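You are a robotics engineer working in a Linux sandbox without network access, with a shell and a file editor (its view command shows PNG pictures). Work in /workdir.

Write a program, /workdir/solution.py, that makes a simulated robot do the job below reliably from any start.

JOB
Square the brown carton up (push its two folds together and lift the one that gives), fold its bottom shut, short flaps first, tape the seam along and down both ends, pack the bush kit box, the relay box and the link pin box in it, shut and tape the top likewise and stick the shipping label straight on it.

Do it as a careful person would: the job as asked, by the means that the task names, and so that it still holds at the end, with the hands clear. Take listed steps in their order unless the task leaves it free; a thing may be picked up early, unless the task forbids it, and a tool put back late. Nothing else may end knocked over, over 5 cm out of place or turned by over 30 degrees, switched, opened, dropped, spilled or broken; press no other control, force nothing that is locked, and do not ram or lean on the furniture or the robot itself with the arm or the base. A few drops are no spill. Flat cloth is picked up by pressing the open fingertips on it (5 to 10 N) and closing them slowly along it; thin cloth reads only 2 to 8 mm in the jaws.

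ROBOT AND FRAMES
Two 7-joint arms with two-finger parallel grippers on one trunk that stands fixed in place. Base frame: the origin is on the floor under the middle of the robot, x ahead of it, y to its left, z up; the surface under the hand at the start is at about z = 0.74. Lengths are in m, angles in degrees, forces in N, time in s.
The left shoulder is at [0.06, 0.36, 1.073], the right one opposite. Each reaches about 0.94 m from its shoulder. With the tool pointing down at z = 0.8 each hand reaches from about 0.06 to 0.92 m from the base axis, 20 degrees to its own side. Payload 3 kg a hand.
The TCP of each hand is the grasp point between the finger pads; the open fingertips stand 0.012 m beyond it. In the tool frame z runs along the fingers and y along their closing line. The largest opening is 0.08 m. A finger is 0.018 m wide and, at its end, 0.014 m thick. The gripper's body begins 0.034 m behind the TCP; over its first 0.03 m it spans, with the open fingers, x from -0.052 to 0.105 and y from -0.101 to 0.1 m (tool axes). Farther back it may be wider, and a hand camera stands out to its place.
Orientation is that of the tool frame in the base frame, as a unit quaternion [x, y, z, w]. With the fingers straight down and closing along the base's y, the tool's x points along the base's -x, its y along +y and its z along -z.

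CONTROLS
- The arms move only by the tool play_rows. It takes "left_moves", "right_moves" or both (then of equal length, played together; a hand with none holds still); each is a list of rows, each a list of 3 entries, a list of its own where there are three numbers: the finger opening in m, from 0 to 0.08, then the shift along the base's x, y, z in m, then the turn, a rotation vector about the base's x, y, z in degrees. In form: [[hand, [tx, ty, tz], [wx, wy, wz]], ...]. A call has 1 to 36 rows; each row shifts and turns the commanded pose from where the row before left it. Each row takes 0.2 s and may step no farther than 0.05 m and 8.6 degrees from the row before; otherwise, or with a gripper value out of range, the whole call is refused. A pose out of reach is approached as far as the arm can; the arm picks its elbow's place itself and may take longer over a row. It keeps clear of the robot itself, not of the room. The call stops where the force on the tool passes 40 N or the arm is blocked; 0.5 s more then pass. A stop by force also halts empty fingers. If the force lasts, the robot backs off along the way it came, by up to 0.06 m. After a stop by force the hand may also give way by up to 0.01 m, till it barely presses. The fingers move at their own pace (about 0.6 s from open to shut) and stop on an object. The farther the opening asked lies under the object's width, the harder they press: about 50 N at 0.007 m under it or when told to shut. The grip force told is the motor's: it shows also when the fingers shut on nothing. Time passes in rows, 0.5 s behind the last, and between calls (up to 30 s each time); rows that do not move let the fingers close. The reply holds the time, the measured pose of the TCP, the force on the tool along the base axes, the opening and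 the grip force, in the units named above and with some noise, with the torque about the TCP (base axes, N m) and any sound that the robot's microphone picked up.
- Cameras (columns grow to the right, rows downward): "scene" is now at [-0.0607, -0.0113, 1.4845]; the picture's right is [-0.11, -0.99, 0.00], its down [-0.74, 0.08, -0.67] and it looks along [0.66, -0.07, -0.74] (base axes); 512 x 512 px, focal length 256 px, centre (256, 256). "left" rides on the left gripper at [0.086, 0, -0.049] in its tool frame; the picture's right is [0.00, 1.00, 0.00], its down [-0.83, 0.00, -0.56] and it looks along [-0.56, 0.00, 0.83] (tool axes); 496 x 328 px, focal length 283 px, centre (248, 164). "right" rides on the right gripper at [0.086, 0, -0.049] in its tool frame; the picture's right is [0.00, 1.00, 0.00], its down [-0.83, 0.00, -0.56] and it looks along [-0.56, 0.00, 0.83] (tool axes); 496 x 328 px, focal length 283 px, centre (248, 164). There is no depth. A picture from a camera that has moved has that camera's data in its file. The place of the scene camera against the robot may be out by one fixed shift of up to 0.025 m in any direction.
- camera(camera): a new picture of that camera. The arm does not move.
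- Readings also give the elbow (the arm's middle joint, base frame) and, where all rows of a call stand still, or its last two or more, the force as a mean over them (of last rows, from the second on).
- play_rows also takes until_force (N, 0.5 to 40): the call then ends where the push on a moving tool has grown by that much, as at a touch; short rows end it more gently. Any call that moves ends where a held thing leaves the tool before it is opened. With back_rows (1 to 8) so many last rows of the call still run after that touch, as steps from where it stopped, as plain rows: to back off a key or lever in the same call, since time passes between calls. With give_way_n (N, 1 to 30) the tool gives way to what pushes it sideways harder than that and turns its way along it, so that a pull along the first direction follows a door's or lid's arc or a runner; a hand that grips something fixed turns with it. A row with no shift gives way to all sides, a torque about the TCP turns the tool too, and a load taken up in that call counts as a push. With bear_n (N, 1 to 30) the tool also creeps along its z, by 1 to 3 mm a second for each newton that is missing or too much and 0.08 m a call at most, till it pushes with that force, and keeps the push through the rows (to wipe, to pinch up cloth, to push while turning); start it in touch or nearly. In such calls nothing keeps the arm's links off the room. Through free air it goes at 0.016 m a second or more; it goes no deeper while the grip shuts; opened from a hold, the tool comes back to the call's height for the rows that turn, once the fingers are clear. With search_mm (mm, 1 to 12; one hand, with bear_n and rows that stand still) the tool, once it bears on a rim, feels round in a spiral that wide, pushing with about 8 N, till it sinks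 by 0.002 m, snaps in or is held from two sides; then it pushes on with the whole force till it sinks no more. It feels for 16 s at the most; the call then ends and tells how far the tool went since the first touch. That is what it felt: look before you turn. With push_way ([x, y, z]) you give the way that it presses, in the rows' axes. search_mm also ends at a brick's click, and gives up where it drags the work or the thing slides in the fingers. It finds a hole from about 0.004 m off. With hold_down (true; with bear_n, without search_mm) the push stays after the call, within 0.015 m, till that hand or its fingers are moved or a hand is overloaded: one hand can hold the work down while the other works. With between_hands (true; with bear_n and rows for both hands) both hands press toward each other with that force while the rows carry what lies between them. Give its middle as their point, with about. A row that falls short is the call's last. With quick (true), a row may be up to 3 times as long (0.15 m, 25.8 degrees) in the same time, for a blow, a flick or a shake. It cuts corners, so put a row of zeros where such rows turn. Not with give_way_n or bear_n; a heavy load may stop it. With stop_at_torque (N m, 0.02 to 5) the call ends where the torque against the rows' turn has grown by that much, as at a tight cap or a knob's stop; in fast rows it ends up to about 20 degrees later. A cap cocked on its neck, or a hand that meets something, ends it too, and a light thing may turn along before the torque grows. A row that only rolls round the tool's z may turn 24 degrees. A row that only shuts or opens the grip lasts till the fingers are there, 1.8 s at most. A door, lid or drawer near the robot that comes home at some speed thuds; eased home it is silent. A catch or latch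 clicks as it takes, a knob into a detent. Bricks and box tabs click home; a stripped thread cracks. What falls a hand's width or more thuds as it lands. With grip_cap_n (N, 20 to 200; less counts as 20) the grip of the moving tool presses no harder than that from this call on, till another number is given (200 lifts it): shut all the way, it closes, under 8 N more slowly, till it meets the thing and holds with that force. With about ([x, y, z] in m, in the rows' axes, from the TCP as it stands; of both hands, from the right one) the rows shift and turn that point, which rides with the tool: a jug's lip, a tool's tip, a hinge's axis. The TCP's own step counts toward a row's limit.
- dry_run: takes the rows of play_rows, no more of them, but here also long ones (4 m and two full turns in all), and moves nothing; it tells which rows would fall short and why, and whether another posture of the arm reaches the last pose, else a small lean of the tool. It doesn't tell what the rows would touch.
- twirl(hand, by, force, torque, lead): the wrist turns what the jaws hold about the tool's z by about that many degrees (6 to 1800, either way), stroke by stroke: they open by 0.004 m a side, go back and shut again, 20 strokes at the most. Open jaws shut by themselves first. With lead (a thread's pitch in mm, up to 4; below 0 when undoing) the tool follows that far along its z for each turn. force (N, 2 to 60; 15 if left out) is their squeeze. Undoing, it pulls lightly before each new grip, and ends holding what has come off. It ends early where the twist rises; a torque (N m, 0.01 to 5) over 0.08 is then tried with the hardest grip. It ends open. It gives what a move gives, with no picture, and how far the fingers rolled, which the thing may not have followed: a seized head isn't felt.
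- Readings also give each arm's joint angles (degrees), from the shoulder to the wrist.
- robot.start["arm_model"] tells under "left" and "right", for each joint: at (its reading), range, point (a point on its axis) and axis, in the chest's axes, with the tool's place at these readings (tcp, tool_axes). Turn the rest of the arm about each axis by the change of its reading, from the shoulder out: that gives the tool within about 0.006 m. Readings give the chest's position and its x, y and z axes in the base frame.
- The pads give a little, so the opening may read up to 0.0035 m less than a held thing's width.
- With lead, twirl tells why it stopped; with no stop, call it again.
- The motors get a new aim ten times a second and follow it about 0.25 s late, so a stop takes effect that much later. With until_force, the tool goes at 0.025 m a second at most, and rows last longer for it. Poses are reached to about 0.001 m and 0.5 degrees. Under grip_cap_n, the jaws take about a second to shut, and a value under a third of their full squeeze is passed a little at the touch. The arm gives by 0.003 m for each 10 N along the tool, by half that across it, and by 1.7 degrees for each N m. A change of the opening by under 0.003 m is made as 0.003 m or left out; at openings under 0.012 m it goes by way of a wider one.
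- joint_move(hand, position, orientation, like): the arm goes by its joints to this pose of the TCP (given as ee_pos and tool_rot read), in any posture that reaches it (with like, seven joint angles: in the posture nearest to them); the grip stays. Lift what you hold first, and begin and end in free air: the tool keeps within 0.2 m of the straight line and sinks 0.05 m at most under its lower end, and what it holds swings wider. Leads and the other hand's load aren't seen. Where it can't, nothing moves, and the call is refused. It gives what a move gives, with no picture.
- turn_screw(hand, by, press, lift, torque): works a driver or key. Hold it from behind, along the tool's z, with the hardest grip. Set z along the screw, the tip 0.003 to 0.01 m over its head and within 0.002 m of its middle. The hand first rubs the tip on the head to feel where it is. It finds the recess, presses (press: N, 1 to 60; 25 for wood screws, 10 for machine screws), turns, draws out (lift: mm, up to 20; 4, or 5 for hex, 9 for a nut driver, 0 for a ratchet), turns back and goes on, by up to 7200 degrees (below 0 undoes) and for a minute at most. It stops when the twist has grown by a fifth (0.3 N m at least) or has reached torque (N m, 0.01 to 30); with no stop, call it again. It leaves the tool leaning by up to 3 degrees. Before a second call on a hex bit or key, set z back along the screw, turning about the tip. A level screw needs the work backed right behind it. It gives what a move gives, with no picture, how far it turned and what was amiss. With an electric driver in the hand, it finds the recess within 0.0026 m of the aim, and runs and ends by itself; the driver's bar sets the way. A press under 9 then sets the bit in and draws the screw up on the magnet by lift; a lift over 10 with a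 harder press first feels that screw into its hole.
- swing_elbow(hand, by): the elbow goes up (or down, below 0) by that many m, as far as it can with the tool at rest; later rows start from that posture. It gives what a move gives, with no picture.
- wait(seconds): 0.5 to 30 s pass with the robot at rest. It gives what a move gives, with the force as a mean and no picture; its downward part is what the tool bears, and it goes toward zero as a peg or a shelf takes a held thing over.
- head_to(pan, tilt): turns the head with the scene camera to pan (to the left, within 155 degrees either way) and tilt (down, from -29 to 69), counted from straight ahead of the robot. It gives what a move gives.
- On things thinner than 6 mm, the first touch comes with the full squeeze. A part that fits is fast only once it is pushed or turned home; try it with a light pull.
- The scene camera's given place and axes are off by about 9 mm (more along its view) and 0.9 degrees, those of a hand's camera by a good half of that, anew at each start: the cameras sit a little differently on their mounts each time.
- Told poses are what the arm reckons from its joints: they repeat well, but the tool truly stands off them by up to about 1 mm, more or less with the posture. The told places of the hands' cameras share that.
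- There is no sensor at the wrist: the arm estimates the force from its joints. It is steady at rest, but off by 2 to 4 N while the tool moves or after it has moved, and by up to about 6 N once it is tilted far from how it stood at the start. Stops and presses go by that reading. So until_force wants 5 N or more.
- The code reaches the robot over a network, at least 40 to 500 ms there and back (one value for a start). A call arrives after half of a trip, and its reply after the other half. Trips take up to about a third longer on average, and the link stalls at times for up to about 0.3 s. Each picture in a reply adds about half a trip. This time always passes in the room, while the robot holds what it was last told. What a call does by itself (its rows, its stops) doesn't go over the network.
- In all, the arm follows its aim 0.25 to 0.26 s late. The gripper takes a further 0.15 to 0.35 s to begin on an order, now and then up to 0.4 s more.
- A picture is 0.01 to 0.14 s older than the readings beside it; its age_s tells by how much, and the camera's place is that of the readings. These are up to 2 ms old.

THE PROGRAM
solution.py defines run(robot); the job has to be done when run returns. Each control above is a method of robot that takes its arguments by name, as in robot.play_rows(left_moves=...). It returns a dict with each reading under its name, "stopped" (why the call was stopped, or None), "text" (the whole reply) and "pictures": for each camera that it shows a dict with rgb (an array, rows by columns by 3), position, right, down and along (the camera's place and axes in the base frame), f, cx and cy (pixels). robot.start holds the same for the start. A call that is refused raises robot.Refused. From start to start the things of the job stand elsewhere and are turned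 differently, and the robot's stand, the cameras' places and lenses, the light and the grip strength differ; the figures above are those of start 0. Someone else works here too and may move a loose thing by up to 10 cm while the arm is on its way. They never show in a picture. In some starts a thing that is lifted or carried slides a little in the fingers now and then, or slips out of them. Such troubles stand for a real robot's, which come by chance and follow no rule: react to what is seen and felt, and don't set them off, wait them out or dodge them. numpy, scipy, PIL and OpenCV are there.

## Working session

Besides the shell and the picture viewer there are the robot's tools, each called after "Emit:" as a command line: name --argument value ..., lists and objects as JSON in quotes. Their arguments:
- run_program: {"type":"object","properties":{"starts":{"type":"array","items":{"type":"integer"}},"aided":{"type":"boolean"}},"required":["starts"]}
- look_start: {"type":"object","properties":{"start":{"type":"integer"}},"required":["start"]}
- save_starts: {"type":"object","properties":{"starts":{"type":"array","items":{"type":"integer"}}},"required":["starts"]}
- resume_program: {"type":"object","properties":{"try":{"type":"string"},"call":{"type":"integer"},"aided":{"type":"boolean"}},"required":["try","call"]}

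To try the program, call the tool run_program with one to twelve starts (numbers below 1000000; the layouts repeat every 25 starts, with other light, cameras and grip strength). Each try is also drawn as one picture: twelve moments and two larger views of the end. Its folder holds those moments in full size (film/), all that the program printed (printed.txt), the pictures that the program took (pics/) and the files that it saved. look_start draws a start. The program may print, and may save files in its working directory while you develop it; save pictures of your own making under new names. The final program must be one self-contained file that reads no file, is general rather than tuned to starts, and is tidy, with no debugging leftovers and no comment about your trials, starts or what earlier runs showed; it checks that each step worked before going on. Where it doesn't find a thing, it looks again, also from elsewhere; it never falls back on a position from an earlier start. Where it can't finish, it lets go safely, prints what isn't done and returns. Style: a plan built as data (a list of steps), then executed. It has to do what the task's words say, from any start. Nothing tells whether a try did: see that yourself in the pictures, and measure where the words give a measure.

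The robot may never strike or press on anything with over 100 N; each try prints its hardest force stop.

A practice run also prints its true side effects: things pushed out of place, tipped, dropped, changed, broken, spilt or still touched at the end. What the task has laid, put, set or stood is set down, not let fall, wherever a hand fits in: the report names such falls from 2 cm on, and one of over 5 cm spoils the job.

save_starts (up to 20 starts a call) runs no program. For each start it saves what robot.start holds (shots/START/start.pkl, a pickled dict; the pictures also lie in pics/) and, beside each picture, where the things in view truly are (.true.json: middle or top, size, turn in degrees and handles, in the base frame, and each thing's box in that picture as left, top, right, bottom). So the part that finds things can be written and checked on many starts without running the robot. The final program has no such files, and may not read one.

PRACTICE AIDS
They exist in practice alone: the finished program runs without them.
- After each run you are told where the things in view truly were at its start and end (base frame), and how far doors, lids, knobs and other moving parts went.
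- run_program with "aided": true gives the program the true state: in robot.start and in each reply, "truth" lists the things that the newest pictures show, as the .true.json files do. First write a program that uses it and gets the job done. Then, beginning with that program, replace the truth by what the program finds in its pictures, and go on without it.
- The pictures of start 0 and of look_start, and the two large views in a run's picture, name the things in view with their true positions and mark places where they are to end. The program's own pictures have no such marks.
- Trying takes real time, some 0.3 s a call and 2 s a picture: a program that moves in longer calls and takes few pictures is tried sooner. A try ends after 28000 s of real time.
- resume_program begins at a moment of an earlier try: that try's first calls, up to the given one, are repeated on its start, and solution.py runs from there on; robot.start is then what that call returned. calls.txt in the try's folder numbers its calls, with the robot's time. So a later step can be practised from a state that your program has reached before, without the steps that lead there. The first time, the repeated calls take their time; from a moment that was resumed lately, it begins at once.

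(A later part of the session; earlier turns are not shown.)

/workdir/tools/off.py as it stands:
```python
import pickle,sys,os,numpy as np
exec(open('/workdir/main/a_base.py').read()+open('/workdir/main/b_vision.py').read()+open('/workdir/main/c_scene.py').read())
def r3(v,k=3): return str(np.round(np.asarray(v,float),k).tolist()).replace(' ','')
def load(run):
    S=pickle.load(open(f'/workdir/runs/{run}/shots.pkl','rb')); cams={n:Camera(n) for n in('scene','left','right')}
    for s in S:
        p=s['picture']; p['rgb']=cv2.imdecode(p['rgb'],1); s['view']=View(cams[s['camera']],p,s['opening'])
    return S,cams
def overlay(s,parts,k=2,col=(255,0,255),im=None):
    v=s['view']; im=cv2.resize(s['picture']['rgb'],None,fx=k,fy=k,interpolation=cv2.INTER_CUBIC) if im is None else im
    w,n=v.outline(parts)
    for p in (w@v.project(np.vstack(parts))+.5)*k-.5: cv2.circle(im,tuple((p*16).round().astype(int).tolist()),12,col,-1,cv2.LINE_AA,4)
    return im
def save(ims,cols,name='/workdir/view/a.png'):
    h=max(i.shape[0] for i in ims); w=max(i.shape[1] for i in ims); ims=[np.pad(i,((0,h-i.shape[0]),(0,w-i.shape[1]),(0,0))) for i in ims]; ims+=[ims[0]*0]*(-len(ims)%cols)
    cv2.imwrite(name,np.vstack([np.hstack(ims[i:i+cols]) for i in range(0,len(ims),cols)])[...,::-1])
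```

Emit:
run_program --starts '[36,42]' --aided true

```text
start 36: the program ran to its end; ended at 87 s after 53 calls; force stops 0; side effects: none; picture: runs/096_start36/film.png
truly, at the start (base frame, m): brown carton middle [0.736, 0.005, 0.742], turned -102.0 degrees; bush kit box middle [0.699, -0.332, 0.758], turned -84.0 degrees; brown carton inside top [0.692, 0.015, 0.818], turned -102.0 degrees; relay box middle [0.581, 0.205, 0.758], turned 148.0 degrees; link pin box middle [0.75, 0.209, 0.755], turned -11.0 degrees; shipping label middle [0.881, -0.242, 0.815], turned -116.0 degrees; brown carton right bottom flap middle [0.613, -0.158, 0.744], turned to -0.0 degrees (shut 90.0, open 0.0); brown carton back bottom flap middle [0.617, -0.122, 0.751], turned to 0.0 degrees (shut 90.0, open 0.0); brown carton right wall middle [0.696, -0.176, 0.744], turned to 2.0 degrees (shut 90.0, open 0.0); brown carton back wall middle [0.704, -0.141, 0.751], turned to 178.0 degrees (shut 90.0, open 0.0); red tape gun middle [0.742, 0.353, 0.769], turned -4.0 degrees; brown carton left bottom flap middle [0.66, 0.058, 0.748], turned to 0.0 degrees (shut 90.0, open 0.0); brown carton front bottom flap middle [0.649, 0.024, 0.742], turned to 0.0 degrees (shut 90.0, open 0.0); brown carton back top flap middle [0.791, -0.16, 0.751], turned to 0.0 degrees (shut 90.0, open 0.0); brown carton left wall middle [0.743, 0.039, 0.748], turned to 2.0 degrees (shut 90.0, open 0.0); label feeder middle [0.904, -0.253, 0.777], turned -116.0 degrees
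truly, at the end (base frame, m): brown carton middle [0.736, 0.005, 0.742], turned -102.0 degrees; bush kit box middle [0.699, -0.332, 0.758], turned -84.0 degrees; brown carton inside top [0.692, 0.015, 0.818], turned -102.0 degrees; relay box middle [0.581, 0.205, 0.758], turned 148.0 degrees; link pin box middle [0.75, 0.209, 0.755], turned -11.0 degrees; shipping label middle [0.881, -0.242, 0.815], turned -116.0 degrees; label feeder middle [0.904, -0.253, 0.777], turned -116.0 degrees; brown carton back top flap middle [0.791, -0.16, 0.751], turned to 0.0 degrees (shut 90.0, open 0.0); brown carton back wall middle [0.704, -0.141, 0.751], turned to 178.0 degrees (shut 90.0, open 0.0); brown carton front top flap middle [0.823, -0.014, 0.742], turned to 0.0 degrees (shut 90.0, open 0.0); brown carton back bottom flap middle [0.617, -0.122, 0.751], turned to 0.0 degrees (shut 90.0, open 0.0); brown carton left top flap middle [0.826, 0.021, 0.748], turned to 0.0 degrees (shut 90.0, open 0.0); brown carton left wall middle [0.743, 0.039, 0.748], turned to 2.0 degrees (shut 90.0, open 0.0); brown carton front bottom flap middle [0.649, 0.024, 0.742], turned to 0.0 degrees (shut 90.0, open 0.0); brown carton left bottom flap middle [0.66, 0.058, 0.748], turned to 0.0 degrees (shut 90.0, open 0.0); carton leaflet middle [1.071, 0.091, 0.873], turned -89.0 degrees
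truly, parts that move: brown carton right bottom flap turns from 90 (shut) to 0 (open) degrees: -0 at the start, -0 to -0 on the way, -0 at the end; brown carton back bottom flap turns from 90 (shut) to 0 (open) degrees: 0 at the start, 0 to 0 on the way, 0 at the end; brown carton right wall turns from 90 (shut) to 0 (open) degrees: 2 at the start, 2 to 2 on the way, 2 at the end; brown carton back wall turns from 90 (shut) to 0 (open) degrees: 178 at the start, 178 to 178 on the way, 178 at the end; brown carton left bottom flap turns from 90 (shut) to 0 (open) degrees: 0 at the start, 0 to 0 on the way, 0 at the end; brown carton front bottom flap turns from 90 (shut) to 0 (open) degrees: 0 at the start, 0 to 0 on the way, 0 at the end; brown carton back top flap turns from 90 (shut) to 0 (open) degrees: 0 at the start, 0 to 0 on the way, 0 at the end; brown carton left wall turns from 90 (shut) to 0 (open) degrees: 2 at the start, 2 to 2 on the way, 2 at the end

start 42: the program ran to its end; ended at 87 s after 53 calls; force stops 0; side effects: none; picture: runs/096_start42/film.png
truly, at the start (base frame, m): brown carton middle [0.716, 0.057, 0.742], turned -90.0 degrees; bush kit box middle [0.608, -0.267, 0.758], turned -138.0 degrees; brown carton inside top [0.671, 0.057, 0.818], turned -90.0 degrees; relay box middle [0.615, 0.211, 0.758], turned -13.0 degrees; link pin box middle [0.726, 0.241, 0.755], turned 6.0 degrees; shipping label middle [0.842, -0.3, 0.815], turned -104.0 degrees; brown carton right bottom flap middle [0.63, -0.128, 0.744], turned to -0.0 degrees (shut 90.0, open 0.0); brown carton back bottom flap middle [0.626, -0.093, 0.751], turned to 0.0 degrees (shut 90.0, open 0.0); brown carton back wall middle [0.715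, -0.093, 0.751], turned to 178.0 degrees (shut 90.0, open 0.0); red tape gun middle [0.729, 0.367, 0.769], turned -3.0 degrees; label feeder middle [0.868, -0.306, 0.777], turned -104.0 degrees; brown carton back top flap middle [0.804, -0.094, 0.751], turned to 0.0 degrees (shut 90.0, open 0.0); brown carton left bottom flap middle [0.631, 0.092, 0.748], turned to 0.0 degrees (shut 90.0, open 0.0); brown carton left wall middle [0.716, 0.092, 0.748], turned to 2.0 degrees (shut 90.0, open 0.0); brown carton front bottom flap middle [0.627, 0.057, 0.742], turned to 0.0 degrees (shut 90.0, open 0.0); brown carton left top flap middle [0.801, 0.091, 0.748], turned to 0.0 degrees (shut 90.0, open 0.0)
truly, at the end (base frame, m): brown carton middle [0.716, 0.057, 0.742], turned -90.0 degrees; bush kit box middle [0.608, -0.267, 0.758], turned -138.0 degrees; brown carton inside top [0.671, 0.057, 0.818], turned -90.0 degrees; relay box middle [0.615, 0.211, 0.758], turned -13.0 degrees; link pin box middle [0.726, 0.241, 0.755], turned 6.0 degrees; shipping label middle [0.842, -0.3, 0.815], turned -104.0 degrees; label feeder middle [0.868, -0.306, 0.777], turned -104.0 degrees; brown carton right top flap middle [0.8, -0.129, 0.744], turned to -0.0 degrees (shut 90.0, open 0.0); brown carton right wall middle [0.715, -0.129, 0.744], turned to 2.0 degrees (shut 90.0, open 0.0); brown carton back top flap middle [0.804, -0.094, 0.751], turned to 0.0 degrees (shut 90.0, open 0.0); brown carton back wall middle [0.715, -0.093, 0.751], turned to 178.0 degrees (shut 90.0, open 0.0); brown carton back bottom flap middle [0.626, -0.093, 0.751], turned to 0.0 degrees (shut 90.0, open 0.0); brown carton front top flap middle [0.805, 0.056, 0.742], turned to 0.0 degrees (shut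 90.0, open 0.0); brown carton front bottom flap middle [0.627, 0.057, 0.742], turned to 0.0 degrees (shut 90.0, open 0.0); brown carton left top flap middle [0.801, 0.091, 0.748], turned to 0.0 degrees (shut 90.0, open 0.0); brown carton left wall middle [0.716, 0.092, 0.748], turned to 2.0 degrees (shut 90.0, open 0.0)
truly, parts that move: brown carton right bottom flap turns from 90 (shut) to 0 (open) degrees: -0 at the start, -0 to -0 on the way, -0 at the end; brown carton back bottom flap turns from 90 (shut) to 0 (open) degrees: 0 at the start, 0 to 0 on the way, 0 at the end; brown carton back wall turns from 90 (shut) to 0 (open) degrees: 178 at the start, 178 to 178 on the way, 178 at the end; brown carton back top flap turns from 90 (shut) to 0 (open) degrees: 0 at the start, 0 to 0 on the way, 0 at the end; brown carton left bottom flap turns from 90 (shut) to 0 (open) degrees: 0 at the start, 0 to 0 on the way, 0 at the end; brown carton left wall turns from 90 (shut) to 0 (open) degrees: 2 at the start, 2 to 2 on the way, 2 at the end; brown carton front bottom flap turns from 90 (shut) to 0 (open) degrees: 0 at the start, 0 to 0 on the way, 0 at the end; brown carton left top flap turns from 90 (shut) to 0 (open) degrees: 0 at the start, 0 to 0 on the way, 0 at the end
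```

```bash
cd /workdir; for s in 36 42; do grep -v "^   fit" runs/096_start$s/log.txt | cut -c1-130; done; cat > x/v1.py <<'E'
exec(open('/workdir/tools/off.py').read())
import sys
S,c=load(sys.argv[1]); H=S[-13:]; save([cv2.resize(s['picture']['rgb'][40:260,130:380],None,fx=1.3,fy=1.3) for s in H[:12]],4)
E
python x/v1.py 096_start36
```

```text
   REFUSED joint_move it found no way there; nothing moved
   REFUSED joint_move it found no way there; nothing moved
   REFUSED joint_move it found no way there; nothing moved
l, self.posture(hand, goal, like)[0])
    ~~~~~~~~~~^^^^^^^^^^^^^^^^^^^^^^^^^^^^^^^^^^^^^^^^^^^^^^^
  File "solution.py", line 329, in swing
    self.swing(hand, pose, angles, splits - 1)
    ~~~~~~~~~~^^^^^^^^^^^^^^^^^^^^^^^^^^^^^^^^
  File "solution.py", line 329, in swing
    self.swing(hand, pose, angles, splits - 1)
    ~~~~~~~~~~^^^^^^^^^^^^^^^^^^^^^^^^^^^^^^^^
  File "solution.py", line 325, in swing
    require(splits > 0, f"the {hand} arm finds no way: {refusal}")
    ~~~~~~~^^^^^^^^^^^^^^^^^^^^^^^^^^^^^^^^^^^^^^^^^^^^^^^^^^^^^^^
  File "solution.py", line 21, in require
    raise Trouble(complaint)
<run_path>.Trouble: the left arm finds no way: it found no way there; nothing moved

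   REFUSED joint_move it found no way there; nothing moved
   REFUSED joint_move it found no way there; nothing moved
   REFUSED joint_move it found no way there; nothing moved
l, self.posture(hand, goal, like)[0])
    ~~~~~~~~~~^^^^^^^^^^^^^^^^^^^^^^^^^^^^^^^^^^^^^^^^^^^^^^^
  File "solution.py", line 329, in swing
    self.swing(hand, pose, angles, splits - 1)
    ~~~~~~~~~~^^^^^^^^^^^^^^^^^^^^^^^^^^^^^^^^
  File "solution.py", line 329, in swing
    self.swing(hand, pose, angles, splits - 1)
    ~~~~~~~~~~^^^^^^^^^^^^^^^^^^^^^^^^^^^^^^^^
  File "solution.py", line 325, in swing
    require(splits > 0, f"the {hand} arm finds no way: {refusal}")
    ~~~~~~~^^^^^^^^^^^^^^^^^^^^^^^^^^^^^^^^^^^^^^^^^^^^^^^^^^^^^^^
  File "solution.py", line 21, in require
    raise Trouble(complaint)
<run_path>.Trouble: the left arm finds no way: it found no way there; nothing moved
```

View /workdir/view/a.png

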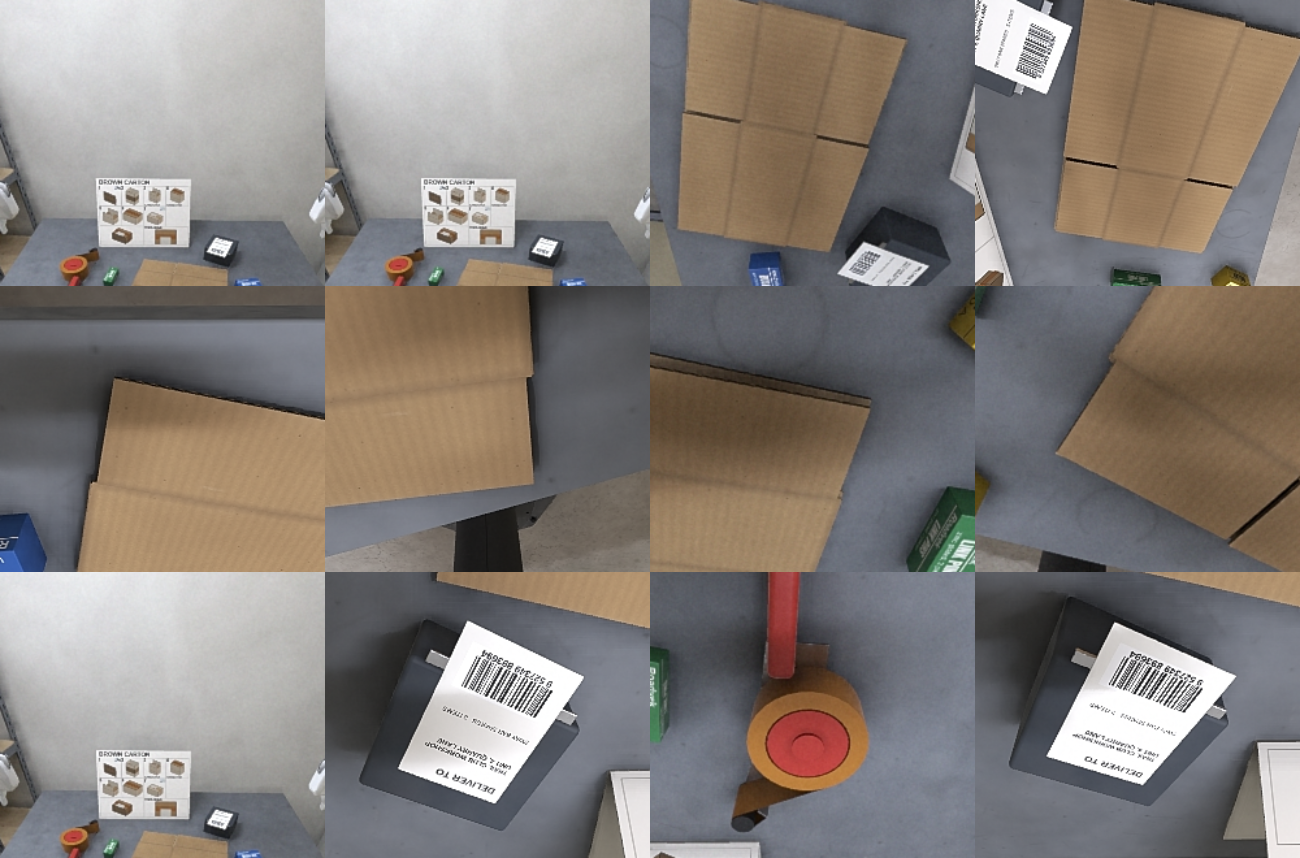

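```bash
cd /workdir && wc -l main/*.py && cat main/a_base.py
```

```text
   361 main/a_base.py
   436 main/b_vision.py
   259 main/c_scene.py
   232 main/d_poses.py
   128 main/dev.py
   745 main/e_job.py
  2161 total
"""Squares up a flat carton, tapes its bottom, packs three boxes, tapes its top and labels it.

The job is the list PLAN near the end. Before it come the geometry, the arms, the vision and the
steps themselves. Lengths are in m, angles in degrees, forces in N, all in the base frame.
"""
from collections import Counter, namedtuple
from contextlib import suppress
from itertools import product

import cv2
import numpy as np
from scipy.spatial.transform import Rotation


class Trouble(Exception):
    """A move or a check did not come out as it should."""


def require(condition, complaint):
    if not condition:
        raise Trouble(complaint)


# ---------------------------------------------------------------------------------------------
# Geometry
# ---------------------------------------------------------------------------------------------

TABLE = 0.74
HANDS = ("left", "right")
SIDE = {"left": 1, "right": -1}
AHEAD, LEFT, UP = np.eye(3)

# A goal for one hand; an entry that is None stays as it is.
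Pose = namedtuple("Pose", "p R grip", defaults=(None, None, None))


def vec(*values):
    return np.array(values, float)


def sin(degrees):
    return np.sin(np.radians(degrees))


def cos(degrees):
    return np.cos(np.radians(degrees))


def unit(vector):
    return vector / np.linalg.norm(vector)


def way(degrees):
    """The level unit vector with this heading."""
    return vec(cos(degrees), sin(degrees), 0)


def wrap(angle, period=360.0, near=0.0):
    """The angle that equals this one, up to whole periods, and lies closest to `near`."""
    return near + (angle - near + period / 2) % period - period / 2


def turn(axis, degrees):
    return Rotation.from_rotvec(unit(axis) * degrees, degrees=True).as_matrix()


def axes(x, z):
    return np.column_stack([x, np.cross(z, x), z])


def tool(heading, tilt=0.0, camera=-1):
    """Fingers that point down, swung toward `heading` by `tilt` and closing across it.

    The hand camera is ahead of the fingers (1) or behind them (-1).
    """
    ahead = way(heading)
    return axes(camera * (ahead * cos(tilt) + UP * sin(tilt)), ahead * sin(tilt) - UP * cos(tilt))


def raised(pose, by):
    return pose._replace(p=pose.p + UP * by)


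def block(*values):
    """All combinations of the given coordinates, as rows."""
    return np.array(np.meshgrid(*values), float).reshape(len(values), -1).T


# ---------------------------------------------------------------------------------------------
# The hands' shape, and their distance from the things on the table
# ---------------------------------------------------------------------------------------------

FINGER_TIP = 0.012
FINGER_HALF_WIDTH = 0.009
FINGER_THICKNESS = 0.014
WIDE_OPEN = 0.08
CAMERA_AT = vec(0.086, 0, -0.049)
CAMERA_LEAN = 34.2

# An upright block that stands on the table: middle, heading, half sizes and height of its top.
Obstacle = namedtuple("Obstacle", "x y yaw half_x half_y top")


def fingertips_at(point, R, grip=None, normal=None):
    """The pose that puts the fingertips on a point; on a slanted surface their leading edge."""
    edge = 0.0 if normal is None else np.clip(6 * normal @ R[:, 0], -1, 1)
    return Pose(point - R[:, 2] * FINGER_TIP + R[:, 0] * FINGER_HALF_WIDTH * edge, R, grip)


def hand_points(pose):
    """Points spread over the fingers, the gripper's body, its camera and the wrist."""
    inner = pose.grip / 2
    outer = inner + FINGER_THICKNESS
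    parts = [
        block((-0.009, 0.009), (-outer, -inner, inner, outer), (FINGER_TIP, -0.012)),
        block((-0.012, 0.012), (-outer - 0.014, outer + 0.014), (-0.03,)),
        block((-0.028, 0, 0.028), np.linspace(-0.104, 0.104, 15), (-0.036, -0.112)),
        block(np.linspace(-0.028, 0.028, 5), (-0.104, 0.104), np.linspace(-0.036, -0.112, 6)),
        block((-0.055,), (-0.04, 0, 0.04), (-0.04, -0.075, -0.112)),
        block((0.05, 0.07, 0.09, 0.11), (-0.024, 0, 0.024), (-0.04, -0.085)),
        np.array([way(angle) * 0.05 - UP * back
                  for angle in range(0, 360, 30) for back in (0.12, 0.16, 0.2, 0.24)]),
    ]
    return pose.p + np.vstack(parts) @ pose.R.T


def gap(points, obstacles):
    """The least distance between the points and the obstacles, below 0 where one is inside."""
    least = 1.0
    for item in obstacles:
        offset = points - vec(item.x, item.y, item.top)
        beyond = np.column_stack([abs(offset @ way(item.yaw)) - item.half_x,
                                  abs(offset @ way(item.yaw + 90)) - item.half_y, offset[:, 2]])
        distance = np.linalg.norm(np.maximum(beyond, 0), axis=1) + np.minimum(beyond.max(1), 0)
        least = min(least, distance.min())
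    return least


def clearance(poses, obstacles):
    return gap(np.vstack([hand_points(pose) for pose in poses]), obstacles)


# ---------------------------------------------------------------------------------------------
# The arms
# ---------------------------------------------------------------------------------------------

REST_POSTURE = (10, 5, 4, 115, 0, 60, 15)

# The most that a hand sinks in one row, so that meeting something is never a hard blow.
DESCENT = 0.02


def other(hand):
    return HANDS[hand == "left"]


def rest_pose(hand):
    return Pose(vec(0.52, 0.45 * SIDE[hand], 1.12), tool(0))


class Chain:
    """The kinematics of one arm, for choosing postures and judging reach."""

    def __init__(self, start, hand):
        model, chest = start["arm_model"][hand], np.array(start["chest position"])
        self.at = np.radians(model["at"])
        self.low, self.high = np.radians(model["range"]).T
        self.points = np.array(model["point"]) + chest
        self.axes = np.array([unit(np.array(axis, float)) for axis in model["axis"]])
        self.crosses = [np.cross(np.eye(3), axis) for axis in self.axes]
        self.tcp = np.array(model["tcp"]) + chest
        self.tool = Rotation.from_matrix(np.array(model["tool_axes"]).T).as_matrix()

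    def forward(self, q):
        """The tool's pose at these joint angles (radians), and the Jacobian there."""
        R, shift, points, directions = np.eye(3), np.zeros(3), [], []
        for point, axis, cross, angle in zip(self.points, self.axes, self.crosses, q - self.at):
            points.append(R @ point + shift)
            directions.append(R @ axis)
            step = np.eye(3) + np.sin(angle) * cross + (1 - np.cos(angle)) * cross @ cross
            shift = shift + R @ (point - step @ point)
            R = R @ step
        p, directions = R @ self.tcp + shift, np.array(directions)
        jacobian = np.vstack([np.cross(directions, p - np.array(points)).T, 0.3 * directions.T])
        return Pose(p, R @ self.tool), jacobian

    def solve(self, goal, like):
        """Joint angles near `like` for the goal, and the degrees left to the nearest joint stop.

        The margin is negative where the goal is out of reach.
        """
        q = np.radians(like)
        for _ in range(40):
            pose, jacobian = self.forward(q)
            twist = Rotation.from_matrix(goal.R @ pose.R.T).as_rotvec()
            error = np.r_[goal.p - pose.p, 0.3 * twist]
            if np.linalg.norm(error) < 5e-4:
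                return np.degrees(q), np.degrees(np.minimum(q - self.low, self.high - q).min())
            change = jacobian.T @ np.linalg.solve(jacobian @ jacobian.T + 1e-4 * np.eye(6), error)
            q = np.clip(q + change * min(1, 0.3 / abs(change).max()), self.low, self.high)
        return np.degrees(q), -1.0


class Arms:
    """Moves both arms through goals given as absolute poses."""

    def __init__(self, robot):
        self.robot = robot
        self.reading = dict(robot.start)
        self.chain = {hand: Chain(robot.start, hand) for hand in HANDS}
        self.aim = {hand: self.measured(hand, WIDE_OPEN) for hand in HANDS}
        self.ceiling = TABLE + 0.3
        self.heard = ""

    def call(self, control, **arguments):
        reply = getattr(self.robot, control)(**arguments)
        self.reading.update(reply)
        self.heard += "".join(line for line in reply["text"].splitlines() if "heard" in line)
        return reply

    def measured(self, hand, grip=None):
        return Pose(np.array(self.reading[hand + "_ee_pos"], float),
                    Rotation.from_quat(self.reading[hand + "_tool_rot"]).as_matrix(), grip)

    def force(self, hand):
        return np.array(self.reading[hand + "_wrist_force"], float)

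    def opening(self, hand):
        return self.reading[hand + "_grip_width"]

    def take_up(self, hands):
        """After a stop, the commanded poses are the measured ones."""
        for hand in hands:
            self.aim[hand] = self.measured(hand, self.aim[hand].grip)

    def rows(self, paths, step, spin, least, ramp):
        """Rows that lead through the goals, with both hands reaching theirs at the same time."""
        rows = {hand: [] for hand in paths}
        for goals in zip(*paths.values()):
            legs, count = [], least
            for hand, goal in zip(paths, goals):
                start = self.aim[hand]
                goal = Pose(*(old if new is None else new for old, new in zip(start, goal)))
                shift = goal.p - start.p
                twist = Rotation.from_matrix(goal.R @ start.R.T).as_rotvec(degrees=True)
                count = max(count, np.linalg.norm(shift) / step, np.linalg.norm(twist) / spin,
                            -shift[2] / DESCENT)
                legs.append((hand, start.grip if ramp else goal.grip, goal.grip, shift, twist))
                self.aim[hand] = goal
            count = int(np.ceil(count))
            for hand, first, last, shift, twist in legs:
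                rows[hand] += [[float(grip), (shift / count).tolist(), (twist / count).tolist()]
                               for grip in np.linspace(first, last, count + 1)[1:]]
        return rows

    def move(self, paths, step=0.04, spin=8.0, least=1, ramp=False, **options):
        """Lead each hand through its list of poses. True where `until_force` felt a touch."""
        rows = self.rows(paths, step, spin, least, ramp)
        for first in range(0, len(rows[next(iter(rows))]), 36):
            batch = {hand + "_moves": moves[first:first + 36] for hand, moves in rows.items()}
            reply = self.call("play_rows", **batch, **options)
            stopped = reply["stopped"]
            if stopped:
                self.take_up(HANDS if "limit" in stopped else paths)
                touched = "as was asked" in stopped or "blocked" in stopped
                require(touched and "until_force" in options, stopped)
                return True
            for hand in paths:
                if any(key.startswith(hand) and "out of reach" in key for key in reply):
                    short = np.linalg.norm(self.aim[hand].p - self.measured(hand).p)
                    self.take_up([hand] if short < 0.012 else paths)
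                    require(short < 0.012, f"the {hand} arm does not reach")
        return False

    def go(self, hand, *poses, **options):
        return self.move({hand: poses}, **options)

    def both(self, poses_of, **options):
        """Move both hands at once, through the poses that `poses_of(hand)` lists."""
        return self.move({hand: poses_of(hand) for hand in HANDS}, **options)

    def grasp(self, hand, force):
        """Shut the fingers and give the width that they stopped at."""
        self.go(hand, Pose(grip=0.0), grip_cap_n=force)
        return self.opening(hand)

    def press(self, hand, direction, force, give):
        """Advance in short moves until the push has grown by `force`; `give` is in m per N."""
        free = self.force(hand)
        for _ in range(7):
            missing = force - (free - self.force(hand)) @ direction
            if missing < 1:
                return
            self.go(hand, Pose(self.aim[hand].p + direction * min(missing * give, 0.006)))

    def overhead(self, pose):
        """The pose, raised as far as needed for the whole hand to pass over everything."""
        lowest = hand_points(pose._replace(grip=WIDE_OPEN))[:, 2].min()
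        return raised(pose, max(0.0, self.ceiling - lowest))

    def rise(self, *hands):
        paths = {hand: [self.overhead(self.aim[hand])] for hand in hands}
        if any(path[0].p[2] > self.aim[hand].p[2] + 0.003 for hand, path in paths.items()):
            self.move(paths)

    def posture(self, hand, pose, like=None):
        """Joint angles for a pose and their margin; by default the rest posture, rolled to suit."""
        if like is None:
            outward = np.degrees(np.arctan2(SIDE[hand] * pose.p[1] - 0.36, pose.p[0] - 0.06))
            camera = np.degrees(np.arctan2(SIDE[hand] * pose.R[1, 0], pose.R[0, 0]))
            like = REST_POSTURE[:6] + (wrap(camera - outward - 165, near=-45),)
        return self.chain[hand].solve(pose, like)

    def can_reach(self, hand, pose, like=None):
        """Whether the arm gets to the pose, and to the place overhead of it."""
        return all(self.posture(hand, goal, like)[1] > 5 for goal in (pose, self.overhead(pose)))

    def swing(self, hand, pose, angles, splits=2):
        """Go by the joints; a way that is refused is tried in two halves."""
        try:
            reply = self.call("joint_move", hand=hand, position=pose.p.tolist(),
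                              orientation=Rotation.from_matrix(pose.R).as_quat().tolist(),
                              like=[float(angle) for angle in angles])
        except self.robot.Refused as refusal:
            require(splits > 0, f"the {hand} arm finds no way: {refusal}")
            between = (np.array(self.reading[hand + "_joint angles"]) + angles) / 2
            half = self.overhead(self.chain[hand].forward(np.radians(between))[0])
            self.swing(hand, half, self.chain[hand].solve(half, between)[0], splits - 1)
            self.swing(hand, pose, angles, splits - 1)
            return
        self.aim[hand] = pose._replace(grip=self.aim[hand].grip)
        if reply["stopped"]:
            self.take_up([hand])
            raise Trouble(reply["stopped"])

    def travel(self, hand, pose, like=None):
        """Rise, then go by the joints to a place overhead of the pose, in the posture given."""
        self.rise(hand)
        goal = self.overhead(pose)
        homeward = unit((self.chain[hand].points[0] - goal.p) * (1, 1, 0))
        goals = [goal._replace(p=goal.p + homeward * nearer) for nearer in (0, 0.02, 0.04)]
        goal = next((goal for goal in goals if self.posture(hand, goal, like)[1] > 2), goal)
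        self.swing(hand, goal, self.posture(hand, goal, like)[0])

    def reach(self, hand, pose, like=None):
        """Get to a pose: straight where it is close, else by way of a place overhead of it."""
        aim = self.aim[hand]
        turned = Rotation.from_matrix(pose.R @ aim.R.T).magnitude()
        if np.linalg.norm((pose.p - aim.p)[:2]) > 0.12 or turned > np.radians(45):
            self.travel(hand, pose, like)
        aim = self.aim[hand]
        if np.linalg.norm(pose.p - aim.p) > 1e-4 or pose.grip != aim.grip or turned > 1e-3:
            self.go(hand, pose)

    def rest(self, *hands):
        away = [hand for hand in hands
                if np.linalg.norm(self.aim[hand].p - rest_pose(hand).p) > 0.01]
        if away:
            self.rise(*away)
        for hand in away:
            self.travel(hand, rest_pose(hand))
```

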